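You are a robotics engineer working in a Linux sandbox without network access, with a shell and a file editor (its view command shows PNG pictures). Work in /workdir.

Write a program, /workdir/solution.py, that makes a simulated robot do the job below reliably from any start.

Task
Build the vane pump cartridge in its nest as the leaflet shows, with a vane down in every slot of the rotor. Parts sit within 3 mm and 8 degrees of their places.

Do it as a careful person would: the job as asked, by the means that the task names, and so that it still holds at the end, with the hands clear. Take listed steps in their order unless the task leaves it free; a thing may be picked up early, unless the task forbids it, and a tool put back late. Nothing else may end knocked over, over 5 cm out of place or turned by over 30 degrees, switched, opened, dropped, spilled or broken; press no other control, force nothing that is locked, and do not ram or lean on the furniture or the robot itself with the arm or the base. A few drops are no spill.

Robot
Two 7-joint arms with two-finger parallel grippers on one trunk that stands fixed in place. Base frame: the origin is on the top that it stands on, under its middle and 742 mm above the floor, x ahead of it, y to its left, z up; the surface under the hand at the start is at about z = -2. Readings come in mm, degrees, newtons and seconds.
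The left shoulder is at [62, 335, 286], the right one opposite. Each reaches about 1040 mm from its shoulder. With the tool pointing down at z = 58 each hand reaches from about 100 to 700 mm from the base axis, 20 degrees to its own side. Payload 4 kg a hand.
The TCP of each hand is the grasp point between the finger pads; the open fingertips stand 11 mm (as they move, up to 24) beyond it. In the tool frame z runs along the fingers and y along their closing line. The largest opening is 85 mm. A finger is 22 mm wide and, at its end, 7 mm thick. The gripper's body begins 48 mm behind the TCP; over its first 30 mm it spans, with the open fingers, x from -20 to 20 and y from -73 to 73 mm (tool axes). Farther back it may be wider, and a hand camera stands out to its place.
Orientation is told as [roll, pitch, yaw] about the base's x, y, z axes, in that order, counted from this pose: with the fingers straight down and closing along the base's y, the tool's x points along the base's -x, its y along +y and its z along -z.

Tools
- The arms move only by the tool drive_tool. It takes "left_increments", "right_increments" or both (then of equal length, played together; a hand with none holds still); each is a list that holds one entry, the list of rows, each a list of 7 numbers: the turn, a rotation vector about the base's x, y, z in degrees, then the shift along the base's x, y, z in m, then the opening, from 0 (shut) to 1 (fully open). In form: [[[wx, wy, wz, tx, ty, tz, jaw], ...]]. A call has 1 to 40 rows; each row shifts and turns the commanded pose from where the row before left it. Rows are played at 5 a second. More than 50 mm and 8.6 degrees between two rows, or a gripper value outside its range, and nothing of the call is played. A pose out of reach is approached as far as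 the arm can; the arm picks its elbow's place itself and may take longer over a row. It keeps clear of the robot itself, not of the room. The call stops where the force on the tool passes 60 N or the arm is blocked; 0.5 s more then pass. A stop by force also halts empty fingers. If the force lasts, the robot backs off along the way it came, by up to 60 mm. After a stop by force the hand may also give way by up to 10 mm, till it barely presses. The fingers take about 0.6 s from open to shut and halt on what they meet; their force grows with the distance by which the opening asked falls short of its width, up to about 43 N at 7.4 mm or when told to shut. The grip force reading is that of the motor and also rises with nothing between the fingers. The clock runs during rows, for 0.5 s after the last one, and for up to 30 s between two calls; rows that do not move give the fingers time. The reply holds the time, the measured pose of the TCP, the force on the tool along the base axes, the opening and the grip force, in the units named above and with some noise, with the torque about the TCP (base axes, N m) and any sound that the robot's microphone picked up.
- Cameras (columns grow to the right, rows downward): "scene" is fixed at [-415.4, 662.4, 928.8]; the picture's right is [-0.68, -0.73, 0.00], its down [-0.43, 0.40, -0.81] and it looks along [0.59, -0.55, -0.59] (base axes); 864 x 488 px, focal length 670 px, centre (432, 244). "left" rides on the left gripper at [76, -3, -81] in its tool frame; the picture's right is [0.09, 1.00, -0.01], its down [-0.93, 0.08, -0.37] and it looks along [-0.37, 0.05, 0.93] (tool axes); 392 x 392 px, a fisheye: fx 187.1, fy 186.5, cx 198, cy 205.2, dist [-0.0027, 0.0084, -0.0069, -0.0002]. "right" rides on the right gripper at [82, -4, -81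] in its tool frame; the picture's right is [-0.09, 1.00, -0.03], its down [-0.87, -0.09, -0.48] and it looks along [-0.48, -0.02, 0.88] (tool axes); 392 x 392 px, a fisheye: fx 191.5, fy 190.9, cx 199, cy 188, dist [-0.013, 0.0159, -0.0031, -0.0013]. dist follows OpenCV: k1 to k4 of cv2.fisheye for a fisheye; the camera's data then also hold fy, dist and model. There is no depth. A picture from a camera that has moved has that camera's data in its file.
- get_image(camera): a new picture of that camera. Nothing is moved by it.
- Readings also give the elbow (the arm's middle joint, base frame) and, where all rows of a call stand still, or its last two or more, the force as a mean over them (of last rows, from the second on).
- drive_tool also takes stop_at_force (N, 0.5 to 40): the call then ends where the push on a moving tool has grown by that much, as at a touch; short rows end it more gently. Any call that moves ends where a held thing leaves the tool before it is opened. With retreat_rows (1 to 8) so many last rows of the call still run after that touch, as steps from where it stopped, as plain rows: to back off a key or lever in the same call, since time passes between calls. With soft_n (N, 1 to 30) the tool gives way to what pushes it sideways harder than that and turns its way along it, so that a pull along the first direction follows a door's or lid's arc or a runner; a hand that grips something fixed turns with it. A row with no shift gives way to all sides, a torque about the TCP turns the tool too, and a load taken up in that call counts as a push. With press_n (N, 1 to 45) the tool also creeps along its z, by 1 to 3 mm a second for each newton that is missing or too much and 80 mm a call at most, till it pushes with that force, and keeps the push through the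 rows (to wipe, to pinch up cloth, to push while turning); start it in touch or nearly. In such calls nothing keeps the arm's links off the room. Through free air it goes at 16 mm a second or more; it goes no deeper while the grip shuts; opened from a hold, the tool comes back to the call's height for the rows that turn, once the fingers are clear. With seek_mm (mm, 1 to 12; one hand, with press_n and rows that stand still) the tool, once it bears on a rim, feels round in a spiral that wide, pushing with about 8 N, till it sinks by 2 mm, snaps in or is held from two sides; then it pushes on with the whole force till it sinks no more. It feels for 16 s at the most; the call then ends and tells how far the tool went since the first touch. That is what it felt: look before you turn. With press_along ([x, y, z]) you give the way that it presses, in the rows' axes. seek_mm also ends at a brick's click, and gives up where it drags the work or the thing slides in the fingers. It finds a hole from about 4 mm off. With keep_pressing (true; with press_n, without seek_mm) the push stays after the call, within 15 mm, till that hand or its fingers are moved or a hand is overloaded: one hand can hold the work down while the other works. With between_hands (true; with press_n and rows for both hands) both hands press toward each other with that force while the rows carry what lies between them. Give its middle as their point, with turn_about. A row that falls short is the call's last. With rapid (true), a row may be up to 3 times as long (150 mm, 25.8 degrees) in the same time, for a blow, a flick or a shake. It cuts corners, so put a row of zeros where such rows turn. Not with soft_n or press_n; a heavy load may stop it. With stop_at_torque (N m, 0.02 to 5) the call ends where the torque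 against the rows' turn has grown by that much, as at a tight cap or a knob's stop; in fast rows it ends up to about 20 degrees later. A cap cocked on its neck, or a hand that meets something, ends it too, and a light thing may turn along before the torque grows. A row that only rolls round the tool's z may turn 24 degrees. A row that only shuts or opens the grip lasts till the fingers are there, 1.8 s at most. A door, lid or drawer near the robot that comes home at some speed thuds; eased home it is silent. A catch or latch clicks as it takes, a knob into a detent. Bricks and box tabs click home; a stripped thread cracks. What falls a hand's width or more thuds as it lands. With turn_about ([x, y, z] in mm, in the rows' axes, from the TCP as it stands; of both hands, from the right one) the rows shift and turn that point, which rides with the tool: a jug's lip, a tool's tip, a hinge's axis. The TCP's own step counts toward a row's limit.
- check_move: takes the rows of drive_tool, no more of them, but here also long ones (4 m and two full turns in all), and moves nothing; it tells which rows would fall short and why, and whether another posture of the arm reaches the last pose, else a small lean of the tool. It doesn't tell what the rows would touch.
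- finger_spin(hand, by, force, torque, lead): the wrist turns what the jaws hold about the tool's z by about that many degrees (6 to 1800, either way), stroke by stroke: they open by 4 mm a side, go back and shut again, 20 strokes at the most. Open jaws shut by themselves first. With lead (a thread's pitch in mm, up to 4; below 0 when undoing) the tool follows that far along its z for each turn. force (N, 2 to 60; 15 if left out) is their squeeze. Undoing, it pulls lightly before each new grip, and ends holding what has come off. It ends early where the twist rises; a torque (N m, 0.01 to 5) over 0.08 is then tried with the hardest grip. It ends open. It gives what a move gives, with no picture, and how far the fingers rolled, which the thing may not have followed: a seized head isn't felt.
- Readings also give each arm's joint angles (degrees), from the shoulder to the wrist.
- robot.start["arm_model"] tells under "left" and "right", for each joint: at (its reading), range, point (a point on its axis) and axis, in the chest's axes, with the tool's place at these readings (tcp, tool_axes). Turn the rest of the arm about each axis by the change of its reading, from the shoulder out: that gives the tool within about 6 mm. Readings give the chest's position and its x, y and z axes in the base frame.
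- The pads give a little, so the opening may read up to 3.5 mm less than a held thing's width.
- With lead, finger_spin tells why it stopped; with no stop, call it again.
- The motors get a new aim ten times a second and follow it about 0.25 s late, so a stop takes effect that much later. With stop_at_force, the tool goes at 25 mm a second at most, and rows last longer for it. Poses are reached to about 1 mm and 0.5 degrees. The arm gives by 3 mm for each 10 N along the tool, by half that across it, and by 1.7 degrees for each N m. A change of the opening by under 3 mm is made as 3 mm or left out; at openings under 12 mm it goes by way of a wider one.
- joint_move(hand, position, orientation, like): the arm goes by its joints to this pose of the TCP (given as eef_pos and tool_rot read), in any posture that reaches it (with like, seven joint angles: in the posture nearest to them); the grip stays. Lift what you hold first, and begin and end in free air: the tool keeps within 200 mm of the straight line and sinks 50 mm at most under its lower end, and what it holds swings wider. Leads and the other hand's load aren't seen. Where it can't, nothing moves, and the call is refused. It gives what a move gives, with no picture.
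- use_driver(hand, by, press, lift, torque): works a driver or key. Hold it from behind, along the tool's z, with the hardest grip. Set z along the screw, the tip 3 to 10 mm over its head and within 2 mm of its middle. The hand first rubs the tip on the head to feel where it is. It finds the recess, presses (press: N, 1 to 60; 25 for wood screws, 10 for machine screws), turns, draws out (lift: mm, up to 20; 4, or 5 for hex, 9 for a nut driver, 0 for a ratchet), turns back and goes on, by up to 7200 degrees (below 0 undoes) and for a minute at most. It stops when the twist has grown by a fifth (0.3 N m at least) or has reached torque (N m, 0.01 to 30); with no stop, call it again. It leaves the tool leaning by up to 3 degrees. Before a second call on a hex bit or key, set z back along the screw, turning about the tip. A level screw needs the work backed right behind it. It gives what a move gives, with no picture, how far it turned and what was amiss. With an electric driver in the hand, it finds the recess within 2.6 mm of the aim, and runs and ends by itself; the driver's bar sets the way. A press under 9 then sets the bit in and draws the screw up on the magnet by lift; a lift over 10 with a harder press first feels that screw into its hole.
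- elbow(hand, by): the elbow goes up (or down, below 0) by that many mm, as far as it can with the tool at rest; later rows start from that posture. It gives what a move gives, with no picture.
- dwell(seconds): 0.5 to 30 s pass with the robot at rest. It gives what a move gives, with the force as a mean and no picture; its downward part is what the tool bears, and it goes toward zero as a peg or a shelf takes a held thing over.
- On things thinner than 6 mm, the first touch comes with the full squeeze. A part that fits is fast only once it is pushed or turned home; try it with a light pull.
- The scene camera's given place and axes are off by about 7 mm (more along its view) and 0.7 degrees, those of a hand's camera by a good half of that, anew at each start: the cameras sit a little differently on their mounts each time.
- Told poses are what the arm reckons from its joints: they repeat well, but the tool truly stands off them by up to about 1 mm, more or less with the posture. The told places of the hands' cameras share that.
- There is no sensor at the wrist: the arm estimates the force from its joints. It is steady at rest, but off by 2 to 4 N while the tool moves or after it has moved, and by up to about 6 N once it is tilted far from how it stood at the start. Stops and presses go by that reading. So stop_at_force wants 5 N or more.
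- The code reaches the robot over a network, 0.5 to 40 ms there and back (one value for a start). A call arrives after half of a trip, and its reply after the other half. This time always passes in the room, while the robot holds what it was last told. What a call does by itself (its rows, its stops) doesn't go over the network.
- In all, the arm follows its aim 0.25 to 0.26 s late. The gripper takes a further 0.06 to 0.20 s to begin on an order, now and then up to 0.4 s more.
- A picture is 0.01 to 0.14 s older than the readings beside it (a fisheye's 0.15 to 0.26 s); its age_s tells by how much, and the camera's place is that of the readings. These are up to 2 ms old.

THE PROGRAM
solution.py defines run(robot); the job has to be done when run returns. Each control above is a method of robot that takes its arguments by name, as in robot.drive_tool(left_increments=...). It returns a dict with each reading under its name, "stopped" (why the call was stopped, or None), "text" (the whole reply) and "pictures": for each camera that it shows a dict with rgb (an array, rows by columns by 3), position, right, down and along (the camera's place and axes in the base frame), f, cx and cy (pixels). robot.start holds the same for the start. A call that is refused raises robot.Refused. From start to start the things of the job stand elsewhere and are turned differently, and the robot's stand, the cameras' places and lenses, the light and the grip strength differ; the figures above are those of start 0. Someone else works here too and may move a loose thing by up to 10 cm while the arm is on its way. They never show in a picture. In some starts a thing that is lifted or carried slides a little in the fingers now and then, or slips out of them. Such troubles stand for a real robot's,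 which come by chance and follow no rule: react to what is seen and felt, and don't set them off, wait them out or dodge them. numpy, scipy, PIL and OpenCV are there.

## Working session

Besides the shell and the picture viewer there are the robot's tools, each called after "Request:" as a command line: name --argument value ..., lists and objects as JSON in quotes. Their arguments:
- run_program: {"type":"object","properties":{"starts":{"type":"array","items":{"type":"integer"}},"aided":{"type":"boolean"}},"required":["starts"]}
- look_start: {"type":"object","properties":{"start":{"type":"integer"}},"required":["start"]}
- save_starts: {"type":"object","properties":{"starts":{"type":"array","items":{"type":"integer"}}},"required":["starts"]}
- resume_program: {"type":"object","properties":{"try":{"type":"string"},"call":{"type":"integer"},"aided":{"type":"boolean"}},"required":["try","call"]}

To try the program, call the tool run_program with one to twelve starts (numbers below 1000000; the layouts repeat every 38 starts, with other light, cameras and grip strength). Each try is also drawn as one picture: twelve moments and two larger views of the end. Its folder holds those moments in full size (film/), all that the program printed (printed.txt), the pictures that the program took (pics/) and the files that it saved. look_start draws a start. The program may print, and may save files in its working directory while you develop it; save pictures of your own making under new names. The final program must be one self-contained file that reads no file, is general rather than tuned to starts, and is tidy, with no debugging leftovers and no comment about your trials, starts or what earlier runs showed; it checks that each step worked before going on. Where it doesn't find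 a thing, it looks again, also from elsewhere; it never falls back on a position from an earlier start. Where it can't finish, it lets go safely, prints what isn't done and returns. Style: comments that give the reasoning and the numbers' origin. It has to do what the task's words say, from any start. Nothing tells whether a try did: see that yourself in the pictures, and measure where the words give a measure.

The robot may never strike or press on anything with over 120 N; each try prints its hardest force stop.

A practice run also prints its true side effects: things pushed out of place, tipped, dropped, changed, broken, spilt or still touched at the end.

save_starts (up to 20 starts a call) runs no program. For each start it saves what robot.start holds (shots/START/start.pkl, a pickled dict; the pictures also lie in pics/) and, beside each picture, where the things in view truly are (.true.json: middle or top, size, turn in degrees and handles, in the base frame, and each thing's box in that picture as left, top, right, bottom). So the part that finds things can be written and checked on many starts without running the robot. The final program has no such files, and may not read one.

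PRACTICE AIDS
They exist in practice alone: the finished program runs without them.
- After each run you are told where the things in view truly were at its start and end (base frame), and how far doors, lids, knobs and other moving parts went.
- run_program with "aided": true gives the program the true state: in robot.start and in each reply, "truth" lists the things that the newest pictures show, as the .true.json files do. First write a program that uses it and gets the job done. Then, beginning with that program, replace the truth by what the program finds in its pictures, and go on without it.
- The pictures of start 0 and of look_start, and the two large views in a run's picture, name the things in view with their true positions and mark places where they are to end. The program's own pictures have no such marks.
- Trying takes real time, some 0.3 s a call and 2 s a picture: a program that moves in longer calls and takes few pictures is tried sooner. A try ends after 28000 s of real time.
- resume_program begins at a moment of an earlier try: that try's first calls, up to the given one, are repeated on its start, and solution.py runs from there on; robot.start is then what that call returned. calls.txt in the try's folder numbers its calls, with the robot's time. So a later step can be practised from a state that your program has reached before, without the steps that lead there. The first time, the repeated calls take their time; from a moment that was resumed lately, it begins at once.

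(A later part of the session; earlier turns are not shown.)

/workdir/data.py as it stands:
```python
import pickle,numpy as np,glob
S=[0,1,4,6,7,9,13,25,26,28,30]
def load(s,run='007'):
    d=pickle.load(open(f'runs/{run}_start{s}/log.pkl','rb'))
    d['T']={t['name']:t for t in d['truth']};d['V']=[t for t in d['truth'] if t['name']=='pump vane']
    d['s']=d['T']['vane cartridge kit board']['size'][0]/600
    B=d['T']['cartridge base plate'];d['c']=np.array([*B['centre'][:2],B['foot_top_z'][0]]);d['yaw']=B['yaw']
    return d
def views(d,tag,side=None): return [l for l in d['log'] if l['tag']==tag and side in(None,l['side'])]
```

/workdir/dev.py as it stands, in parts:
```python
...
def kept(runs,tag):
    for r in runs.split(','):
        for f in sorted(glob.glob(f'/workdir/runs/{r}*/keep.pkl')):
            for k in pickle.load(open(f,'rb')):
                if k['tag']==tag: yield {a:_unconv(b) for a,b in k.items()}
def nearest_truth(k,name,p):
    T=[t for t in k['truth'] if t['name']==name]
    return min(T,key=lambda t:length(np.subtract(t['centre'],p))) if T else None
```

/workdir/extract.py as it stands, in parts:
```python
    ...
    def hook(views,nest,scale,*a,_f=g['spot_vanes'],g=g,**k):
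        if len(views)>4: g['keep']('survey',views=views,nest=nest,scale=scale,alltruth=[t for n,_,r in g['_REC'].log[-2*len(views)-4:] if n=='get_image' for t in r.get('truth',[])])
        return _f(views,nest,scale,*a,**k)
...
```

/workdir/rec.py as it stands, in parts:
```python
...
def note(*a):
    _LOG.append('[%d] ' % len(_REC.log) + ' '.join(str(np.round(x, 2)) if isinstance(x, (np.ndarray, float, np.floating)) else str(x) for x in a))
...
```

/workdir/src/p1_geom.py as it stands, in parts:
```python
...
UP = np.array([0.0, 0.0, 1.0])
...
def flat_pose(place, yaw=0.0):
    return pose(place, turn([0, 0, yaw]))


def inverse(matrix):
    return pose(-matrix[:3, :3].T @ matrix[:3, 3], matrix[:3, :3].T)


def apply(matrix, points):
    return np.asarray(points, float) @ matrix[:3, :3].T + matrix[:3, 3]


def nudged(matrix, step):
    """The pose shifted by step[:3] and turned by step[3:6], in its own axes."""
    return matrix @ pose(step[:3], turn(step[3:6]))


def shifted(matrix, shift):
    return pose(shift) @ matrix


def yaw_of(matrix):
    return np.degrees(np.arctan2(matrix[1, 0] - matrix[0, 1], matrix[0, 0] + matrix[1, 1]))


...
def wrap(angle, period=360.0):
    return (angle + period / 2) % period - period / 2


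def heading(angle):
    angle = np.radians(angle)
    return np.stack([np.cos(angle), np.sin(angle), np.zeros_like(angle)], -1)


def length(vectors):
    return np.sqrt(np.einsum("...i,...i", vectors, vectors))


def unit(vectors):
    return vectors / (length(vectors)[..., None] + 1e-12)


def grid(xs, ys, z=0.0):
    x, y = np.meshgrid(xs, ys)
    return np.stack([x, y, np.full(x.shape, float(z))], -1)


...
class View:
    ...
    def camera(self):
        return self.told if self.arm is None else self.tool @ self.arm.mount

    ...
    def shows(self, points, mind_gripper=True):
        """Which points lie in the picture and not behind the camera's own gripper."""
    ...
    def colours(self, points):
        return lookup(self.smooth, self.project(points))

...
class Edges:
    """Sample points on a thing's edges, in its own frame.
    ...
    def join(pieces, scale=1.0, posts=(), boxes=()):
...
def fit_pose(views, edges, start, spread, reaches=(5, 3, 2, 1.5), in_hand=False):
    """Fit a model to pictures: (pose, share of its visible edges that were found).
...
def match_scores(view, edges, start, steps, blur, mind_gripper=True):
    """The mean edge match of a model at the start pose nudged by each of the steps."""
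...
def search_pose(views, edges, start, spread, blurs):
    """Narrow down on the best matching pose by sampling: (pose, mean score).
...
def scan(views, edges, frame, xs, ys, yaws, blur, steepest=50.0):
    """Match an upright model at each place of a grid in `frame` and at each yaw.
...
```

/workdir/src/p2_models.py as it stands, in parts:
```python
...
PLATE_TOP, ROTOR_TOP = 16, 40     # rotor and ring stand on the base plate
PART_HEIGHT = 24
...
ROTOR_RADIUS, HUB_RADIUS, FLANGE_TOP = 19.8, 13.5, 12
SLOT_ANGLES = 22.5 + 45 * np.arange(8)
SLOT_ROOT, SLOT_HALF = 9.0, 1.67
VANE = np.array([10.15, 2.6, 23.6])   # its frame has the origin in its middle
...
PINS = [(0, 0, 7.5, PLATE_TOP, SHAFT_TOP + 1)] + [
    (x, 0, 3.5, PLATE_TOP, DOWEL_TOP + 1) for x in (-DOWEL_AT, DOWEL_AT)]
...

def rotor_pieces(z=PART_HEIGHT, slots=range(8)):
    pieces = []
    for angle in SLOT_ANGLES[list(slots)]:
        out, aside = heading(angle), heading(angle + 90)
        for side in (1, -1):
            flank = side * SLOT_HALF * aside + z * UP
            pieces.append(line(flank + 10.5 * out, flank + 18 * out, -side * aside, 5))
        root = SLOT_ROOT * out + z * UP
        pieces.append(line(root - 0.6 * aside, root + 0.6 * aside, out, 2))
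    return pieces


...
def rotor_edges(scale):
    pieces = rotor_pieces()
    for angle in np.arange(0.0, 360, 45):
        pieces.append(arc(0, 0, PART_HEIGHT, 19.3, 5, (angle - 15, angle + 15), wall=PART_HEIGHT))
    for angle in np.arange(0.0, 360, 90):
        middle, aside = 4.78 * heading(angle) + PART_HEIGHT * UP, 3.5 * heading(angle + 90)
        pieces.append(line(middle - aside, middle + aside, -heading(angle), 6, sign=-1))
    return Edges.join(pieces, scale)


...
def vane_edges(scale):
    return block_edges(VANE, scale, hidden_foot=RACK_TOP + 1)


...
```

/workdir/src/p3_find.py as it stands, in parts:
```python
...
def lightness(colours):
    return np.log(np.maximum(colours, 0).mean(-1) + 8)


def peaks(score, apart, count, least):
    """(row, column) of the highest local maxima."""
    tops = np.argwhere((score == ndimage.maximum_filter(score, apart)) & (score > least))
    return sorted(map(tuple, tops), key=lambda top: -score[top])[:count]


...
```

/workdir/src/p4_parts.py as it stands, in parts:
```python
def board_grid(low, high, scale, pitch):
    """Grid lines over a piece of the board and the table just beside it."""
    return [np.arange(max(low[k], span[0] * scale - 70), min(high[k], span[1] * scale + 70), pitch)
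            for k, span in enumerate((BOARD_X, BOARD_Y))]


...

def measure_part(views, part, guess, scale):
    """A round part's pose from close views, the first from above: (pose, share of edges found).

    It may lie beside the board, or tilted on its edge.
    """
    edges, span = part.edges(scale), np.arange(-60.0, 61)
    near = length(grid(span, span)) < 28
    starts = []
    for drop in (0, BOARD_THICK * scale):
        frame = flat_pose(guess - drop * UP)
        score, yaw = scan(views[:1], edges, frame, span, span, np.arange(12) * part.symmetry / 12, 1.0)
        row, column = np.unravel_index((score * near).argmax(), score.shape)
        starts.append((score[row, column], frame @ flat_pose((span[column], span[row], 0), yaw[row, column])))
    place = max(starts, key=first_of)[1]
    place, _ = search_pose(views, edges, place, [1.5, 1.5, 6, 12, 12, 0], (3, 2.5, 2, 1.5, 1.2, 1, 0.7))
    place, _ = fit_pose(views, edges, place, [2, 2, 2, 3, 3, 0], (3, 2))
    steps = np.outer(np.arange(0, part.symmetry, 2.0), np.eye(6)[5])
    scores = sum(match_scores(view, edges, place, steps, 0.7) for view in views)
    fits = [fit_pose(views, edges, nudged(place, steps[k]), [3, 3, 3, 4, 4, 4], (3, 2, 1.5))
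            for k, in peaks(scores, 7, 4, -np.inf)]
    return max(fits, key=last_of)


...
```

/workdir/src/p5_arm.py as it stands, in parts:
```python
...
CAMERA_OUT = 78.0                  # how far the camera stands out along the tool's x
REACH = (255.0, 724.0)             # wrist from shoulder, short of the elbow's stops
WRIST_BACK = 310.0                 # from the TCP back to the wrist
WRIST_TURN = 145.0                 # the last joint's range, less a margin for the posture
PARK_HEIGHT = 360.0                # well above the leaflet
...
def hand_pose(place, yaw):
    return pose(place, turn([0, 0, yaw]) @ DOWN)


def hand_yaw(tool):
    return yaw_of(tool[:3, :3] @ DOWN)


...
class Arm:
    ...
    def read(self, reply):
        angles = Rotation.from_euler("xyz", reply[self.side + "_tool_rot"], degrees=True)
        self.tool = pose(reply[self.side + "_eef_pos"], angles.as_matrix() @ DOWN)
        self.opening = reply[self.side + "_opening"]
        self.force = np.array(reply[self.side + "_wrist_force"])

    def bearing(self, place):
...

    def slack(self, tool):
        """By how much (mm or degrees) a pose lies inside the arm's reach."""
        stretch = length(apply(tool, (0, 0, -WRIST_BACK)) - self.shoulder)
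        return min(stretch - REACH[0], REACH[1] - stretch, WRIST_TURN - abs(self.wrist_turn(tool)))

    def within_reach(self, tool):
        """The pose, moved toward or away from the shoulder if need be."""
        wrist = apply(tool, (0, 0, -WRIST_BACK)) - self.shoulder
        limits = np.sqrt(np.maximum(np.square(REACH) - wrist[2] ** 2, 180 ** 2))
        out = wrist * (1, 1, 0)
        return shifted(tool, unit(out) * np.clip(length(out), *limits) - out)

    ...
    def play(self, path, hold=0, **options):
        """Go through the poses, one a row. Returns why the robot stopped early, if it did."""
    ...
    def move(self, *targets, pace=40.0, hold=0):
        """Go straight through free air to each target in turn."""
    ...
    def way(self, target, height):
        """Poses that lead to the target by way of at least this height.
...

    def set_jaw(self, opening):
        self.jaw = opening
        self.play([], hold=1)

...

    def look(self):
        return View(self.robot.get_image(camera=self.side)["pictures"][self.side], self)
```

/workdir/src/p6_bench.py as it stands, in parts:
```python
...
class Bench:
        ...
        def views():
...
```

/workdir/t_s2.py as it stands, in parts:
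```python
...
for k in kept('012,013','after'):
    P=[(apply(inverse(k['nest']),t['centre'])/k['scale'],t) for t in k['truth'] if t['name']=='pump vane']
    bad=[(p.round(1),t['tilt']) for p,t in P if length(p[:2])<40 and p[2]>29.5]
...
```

View /workdir/v/a.png

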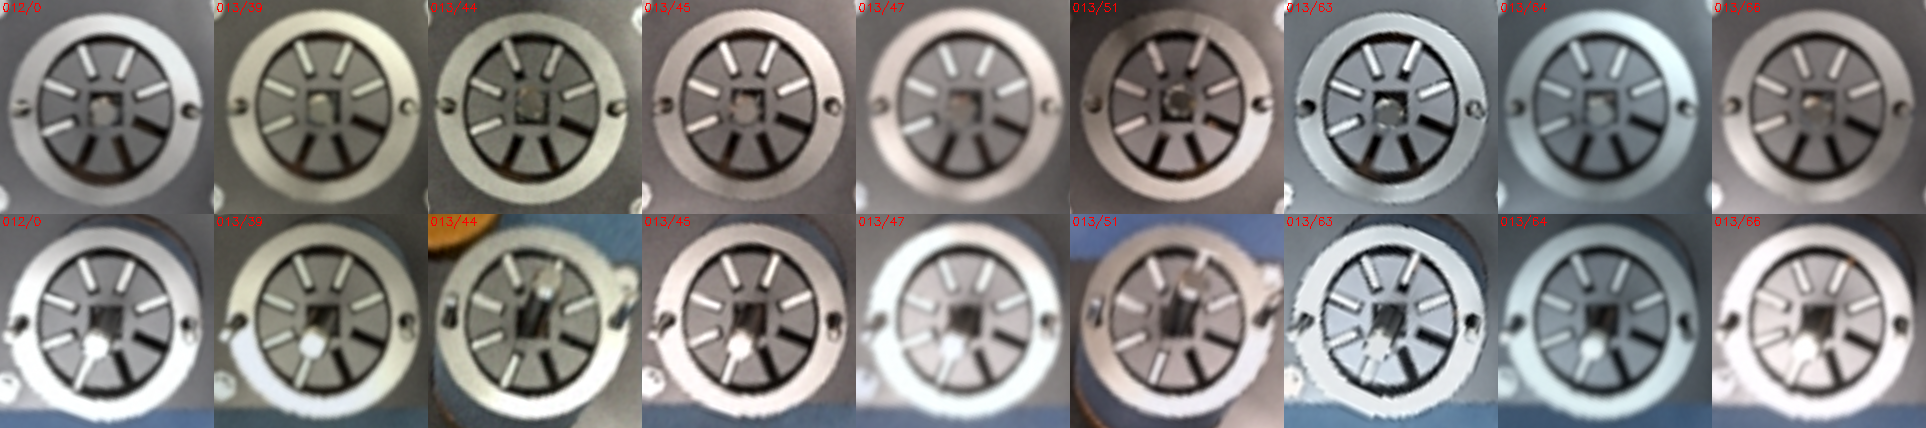

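```bash
cd /workdir && cp -r src src_013 && python - <<'E'
s=open('src/p4_parts.py').read()
i=s.index('def measure_part')
s=s[:i]+'''def measure_part(views, part, guess, heights, scale):
    """A round part's pose from close views, the first from above: (pose, share of edges found).

    It lies at about one of the heights, maybe tilted.
    """
    edges, span = part.edges(scale), np.arange(-60.0, 61)
    near = length(grid(span, span)) < 28
    starts = []
    for z in heights:
        frame = flat_pose((*guess[:2], z))
        score, yaw = scan(views[:1], edges, frame, span, span, np.arange(12) * part.symmetry / 12, 1.0)
        row, column = np.unravel_index((score * near).argmax(), score.shape)
        starts.append((score[row, column], frame @ flat_pose((span[column], span[row], 0), yaw[row, column])))
    place = max(starts, key=first_of)[1]
    place, _ = search_pose(views, edges, place, [1.5, 1.5, 6, 12, 12, 0], (3, 2.5, 2, 1.5, 1.2, 1, 0.7))
    place, _ = fit_pose(views, edges, place, [2, 2, 2, 3, 3, 0], (3, 2))
    steps = np.outer(np.arange(0, part.symmetry, 2.0), np.eye(6)[5])
    scores = sum(match_scores(view, edges, place, steps, 0.7) for view in views)
    fits = [fit_pose(views, edges, nudged(place, steps[k]), [3, 3, 3, 4, 4, 4], (3, 2, 1.5))
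            for k, in peaks(scores, 7, 4, -np.inf)]
    return max(fits, key=last_of)


def glint(views, place, scale):
    """How much lighter a vane's top is than its face, which mirrors the ground.

    It is 0.1 or more on a vane, and about zero where edges line up by chance.
    """
    top = np.linspace((-3.5, 0, VANE[2] / 2), (3.5, 0, VANE[2] / 2), 7)
    steps = []
    for view in views:
        side = unit(apply(inverse(place), view.camera[:3, 3]))[1]
        if abs(side) > 0.2:
            face = top + (np.sign(side) * VANE[1] / 2, 0, -4)
            light, dark = lightness(view.colours(apply(place, np.array([top, face]) * scale)))
            steps.append(np.percentile(light - dark, 30))
    return np.mean(steps) if steps else 0.0


def find_vanes(views, nest, scale, allowed, count):
    """Where several views show vanes standing: (merit, pose), the best first.

    allowed(points) tells where one may stand. A true vane's merit is over 0.15.
    """
    eyes = apply(inverse(nest), [view.camera[:3, 3] for view in views])
    xs, ys = board_grid(eyes.min(0) - 80, eyes.max(0) + 80, scale, 1.0)
    frame, edges = shifted(nest, VANE[2] / 2 * scale * UP), vane_edges(scale)
    score, yaw = scan(views, edges, frame, xs, ys, np.arange(0, 180, 15.0), 0.7)
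    # The long edges of the racks and of the board leave streaks; a vane leaves a dot.
    score -= np.maximum(ndimage.grey_opening(score, (1, 19)), ndimage.grey_opening(score, (25, 1)))
    found = []
    for row, column in peaks(score * allowed(apply(frame, grid(xs, ys))), 17, count, 0.06):
        place = frame @ flat_pose((xs[column], ys[row], 0), yaw[row, column])
        near = [view for view in views
                if unit(view.camera[:3, 3] - place[:3, 3])[2] > 0.6 and view.shows(place[:3, 3])]
        if near:
            place, _ = search_pose(near, edges, place, [1.2, 1.2, 0.6, 7, 1, 8], (1.5, 1, 0.7, 0.5, 0.5, 0.5))
            found.append((score[row, column] + 0.4 * np.clip(glint(near, place, scale), -0.1, 0.15), place))
    return sorted(found, key=first_of, reverse=True)


def measure_rotor(view, nest, scale):
    """The nest's frame, moved with the rotor, which has some play on its shaft."""
    edges = Edges.join(rotor_pieces(ROTOR_TOP), scale, PINS)
    return fit_pose([view], edges, nest, [1, 1, 0, 0, 0, 3], (3, 2, 1.5))[0]


def slot_contrast(view, rotor, angle, scale):
    """How much lighter a slot is than the rotor beside it: dark when empty, light with a vane down."""
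    band = grid(np.arange(14, 18.1), (-4.2, -3.4, -0.5, 0, 0.5, 3.4, 4.2), ROTOR_TOP) * scale
    across = np.median(lightness(view.colours(apply(rotor @ flat_pose(0, angle), band))), axis=1)
    return np.median([0, across[2:5].mean() - across[:2].mean(), across[2:5].mean() - across[5:].mean()])
'''
open('src/p4_parts.py','w').write(s)
s=open('src/p2_models.py').read()
s=s.replace("def rotor_pieces(z=PART_HEIGHT, slots=range(8)):","def rotor_pieces(z):").replace("SLOT_ANGLES[list(slots)]","SLOT_ANGLES").replace("pieces = rotor_pieces()","pieces = rotor_pieces(PART_HEIGHT)")
open('src/p2_models.py','w').write(s)
E
cat > t_v10.py <<'E'
from dev import *
T=[];F=[];E=[]
for i,k in enumerate(kept(sys.argv[1],"vane")):
    f=find_vanes(k['views'],k['nest'],k['scale'],lambda p:length(p[...,:2]-k['guess'][:2,3])<20,2)
    t=nearest_truth(k,'pump vane',k['guess'][:3,3]);there=t and length(np.subtract(t['centre'],k['guess'][:3,3]))<18
    if not f: print(i,'none',there);continue
    m,p=f[0];t=nearest_truth(k,'pump vane',p[:3,3]);d=p[:3,:3].T@np.subtract(t['centre'],p[:3,3])
    if length(d[:2])<2.5: T.append(m);E.append([*d,wrap(t['yaw']-yaw_of(p),180)])
    else: F.append(m);print(i,k['run'],there,m,d)
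print(np.sort(T)[:10],np.sort(F)[::-1][:10]);E=np.array(E);print(E.mean(0),E.std(0),np.abs(E).max(0))
for k in kept(sys.argv[1],'survey'):
    V_=np.array(list({tuple(t['centre']) for t in k['alltruth'] if t['name']=='pump vane'}))
    print(k['run'],' '.join('%s%.2f'%('*' if length(V_-p[:3,3]).min()<4 else '',m) for m,p in find_vanes(k['views'],k['nest'],k['scale'],lambda p:length(p[...,:2]-k['nest'][:2,3])>68,14)).replace('0.','.'))
for tag in ('rotor','after'):
    A=[];B=[]
    for k in kept(sys.argv[1],tag):
        r=measure_rotor(k['view'],k['nest'],k['scale'])
        for j,a in enumerate(SLOT_ANGLES): (A if j<k['slot']+(tag=='after') else B).append(slot_contrast(k['view'],r,a,k['scale']))
    print(tag,'full',np.sort(A)[:8],np.median(A),'empty',np.sort(B)[-8:],np.median(B))
E
python t_v10.py 012,013
```

```text
15 013/39 False 0.11593772096204617 [  73.65 -142.18   38.77]
25 013/44 False 0.07708597635923654 [-76.52 -97.82 -37.45]
26 013/44 False 0.08180027595898579 [-95.06 -49.42 -12.74]
27 013/44 False 0.07889271732641473 [-82.2  -85.99  25.2 ]
28 013/44 False 0.08954905735195746 [-81.29 -45.77  -9.81]
29 013/44 False 0.026602179122467845 [-79.08  -0.12  -1.12]
43 013/47 False 0.08757620718374495 [ 29.31 157.4   41.9 ]
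[0.14 0.15 0.17 0.18 0.18 0.19 0.2  0.2  0.2  0.21] [0.12 0.09 0.09 0.08 0.08 0.08 0.03]
[-0.22 -0.05 -0.35 -0.24] [0.52 0.73 0.78 2.85] [1.33 1.64 2.77 9.53]
012/0 *.44 *.30 *.28 *.27 *.27 *.25 *.25 *.24 .12 .11 .10 .10 .09 .05
013/39 *.33 *.33 *.29 *.24 *.24 *.22 *.21 *.16 .13 .10 .09 .09 .08 .08
013/44 *.35 *.32 *.31 *.31 *.30 *.30 *.30 *.28 .11 .10 .07 .06 .06 .06
013/45 *.34 *.34 *.33 *.33 *.30 *.27 *.26 *.26 .26 .16 .14 .11 .08 .08
013/47 *.24 *.21 *.19 *.17 *.16 .16 *.13 *.13 .10 .10 .10 *.10 .09 .08
013/51 *.40 *.31 *.30 *.24 *.23 *.22 *.22 *.21 .10 .09 .08 .08 .06 .04
013/63 *.33 *.30 *.30 *.29 *.29 *.28 *.28 *.25 .09 .08 .08 .08 .06 .04
013/64 *.35 *.34 *.31 *.29 *.29 *.25 *.24 *.19 .10 .09 .07 .05 .05 .04
013/66 *.32 *.29 *.29 *.29 *.28 *.28 *.27 *.24 .15 .11 .07 .06 .05 .04
rotor full [0.   0.07 0.07 0.08 0.09 0.11 0.11 0.11] 0.32176971435546875 empty [-0.78 -0.78 -0.76 -0.74 -0.73 -0.66 -0.58 -0.53] -1.3223283290863037
after full [-0.05 -0.03 -0.03 -0.01 -0.    0.    0.    0.  ] 0.3162567615509033 empty [0.17 0.19 0.2  0.21 0.22 0.32 0.35 0.39] -1.1747496128082275
```

```bash
cd /workdir && python - <<'E'
s=open('src/p4_parts.py').read()
s=s.replace("A true vane's merit is over 0.15.","A true vane's merit is over 0.12.")
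open('src/p4_parts.py','w').write(s)

s=open('src/p5_arm.py').read()
s=s.replace('''REACH = (255.0, 724.0)             # wrist from shoulder, short of the elbow's stops
''','''REACH = (255.0, 728.0)             # wrist from shoulder, short of the elbow's stops
EASY_REACH = 695.0                 # so far the arm still arches well over the leaflet
''')
s=s.replace('''        self.force = np.array(reply[self.side + "_wrist_force"])
''','''        self.elbow = np.array(reply[self.side + "_elbow"])
        self.force = np.array(reply[self.side + "_wrist_force"])  #DEV
''')
s=s.replace('''    def slack(self, tool):
        """By how much (mm or degrees) a pose lies inside the arm's reach."""
        stretch = length(apply(tool, (0, 0, -WRIST_BACK)) - self.shoulder)
''','''    def wrist(self, tool):
        """From the shoulder to the wrist."""
        return apply(tool, (0, 0, -WRIST_BACK)) - self.shoulder

    def slack(self, tool):
        """By how much (mm or degrees) a pose lies inside the arm's reach."""
        stretch = length(self.wrist(tool))
''')
s=s.replace('''    def within_reach(self, tool):
        """The pose, moved toward or away from the shoulder if need be."""
        wrist = apply(tool, (0, 0, -WRIST_BACK)) - self.shoulder
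        limits = np.sqrt(np.maximum(np.square(REACH) - wrist[2] ** 2, 180 ** 2))
''','''    def within_reach(self, tool, farthest=REACH[1]):
        """The pose, moved toward or away from the shoulder if need be."""
        wrist = self.wrist(tool)
        limits = np.sqrt(np.maximum(np.square((REACH[0], farthest)) - wrist[2] ** 2, 180 ** 2))
''')
i=s.index('    def set_jaw');j=s.index('    def look(self)')
s=s[:i]+'''    def rise(self, by):
        self.move(shifted(self.aim, by * UP), pace=10)

    def set_jaw(self, opening):
        self.jaw = opening
        self.play([], hold=1)

    def holds(self, width):
        """The pads give, so a thing reads up to 3.5 mm thinner than it is."""
        return self.jaw == 0 and max(width - 4, 0.4) < self.opening < width + 4

    def raise_elbow(self):
        """Left to itself the elbow sinks to one side, toward the leaflet's top."""
        line_of_arm = unit(self.wrist(self.tool))
        aside = (self.elbow - self.shoulder) @ unit(np.cross(UP, line_of_arm))
        if self.elbow[2] < 500 and abs(aside) > 45:
            self.read(self.robot.elbow(hand=self.side, by=150))
            note('elbow', self.elbow, aside, (inverse(self.aim) @ self.tool)[:3, 3])

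    def park(self):
        """Go up and in front of the own shoulder, elbow up and the wrist mid-range."""
        bearing = 15 * np.sign(self.shoulder[1])
        home = hand_pose(self.shoulder * (1, 1, 0) + 330 * heading(bearing) + PARK_HEIGHT * UP,
                         180 + bearing)
        above = shifted(self.aim, (PARK_HEIGHT - self.aim[2, 3]) * UP)
        self.move(*self.way(above if self.nest is None else home, PARK_HEIGHT))
        self.read(self.robot.joint_move(hand=self.side, position=home[:3, 3].tolist(),
                                        orientation=[0, 0, hand_yaw(home)],
                                        like=[-15, 15, 0, 85, 0, 80, 0]))
        self.aim = home

'''+s[j:]
open('src/p5_arm.py','w').write(s)
E
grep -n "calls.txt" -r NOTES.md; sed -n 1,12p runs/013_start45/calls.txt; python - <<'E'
import pickle
for a,b in (('shots/13/start.pkl','runs/013_start51/rec.pkl'),('shots/6/start.pkl','runs/013_start44/rec.pkl')):
    d=pickle.load(open('/workdir/'+b,'rb'))
    print([ (t['name'],t['centre']) for t in d['start']['truth'] if 'plate' in t['name'] or 'rotor' in t['name']])
from data import *
import os;os.chdir('/workdir')
for s in (13,6): print([(n,t['centre']) for n,t in load(s)['T'].items() if 'plate' in n or 'rotor' in n])
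E
```

```text
1 1.1 s drive_tool
2 8.7 s joint_move
3 10.2 s drive_tool
4 17.7 s joint_move
5 23.5 s drive_tool
6 23.5 s get_image
7 25.4 s drive_tool
8 25.4 s get_image
9 27.6 s drive_tool
10 27.6 s get_image
11 30.1 s drive_tool
12 30.1 s get_image
[('slotted rotor', [746.0, -175.0, 17.0]), ('top port plate', [739.0, -81.0, 17.0]), ('cartridge base plate', [663.0, 47.0, 33.0])]
[('slotted rotor', [361.0, -708.0, 20.0]), ('top port plate', [436.0, -456.0, 20.0]), ('cartridge base plate', [520.0, -484.0, 37.0])]
[('slotted rotor', [746.0, -175.0, 17.0]), ('top port plate', [739.0, -81.0, 17.0]), ('cartridge base plate', [663.0, 47.0, 33.0])]
[('slotted rotor', [361.0, -708.0, 20.0]), ('top port plate', [436.0, -456.0, 20.0]), ('cartridge base plate', [520.0, -484.0, 37.0])]
```

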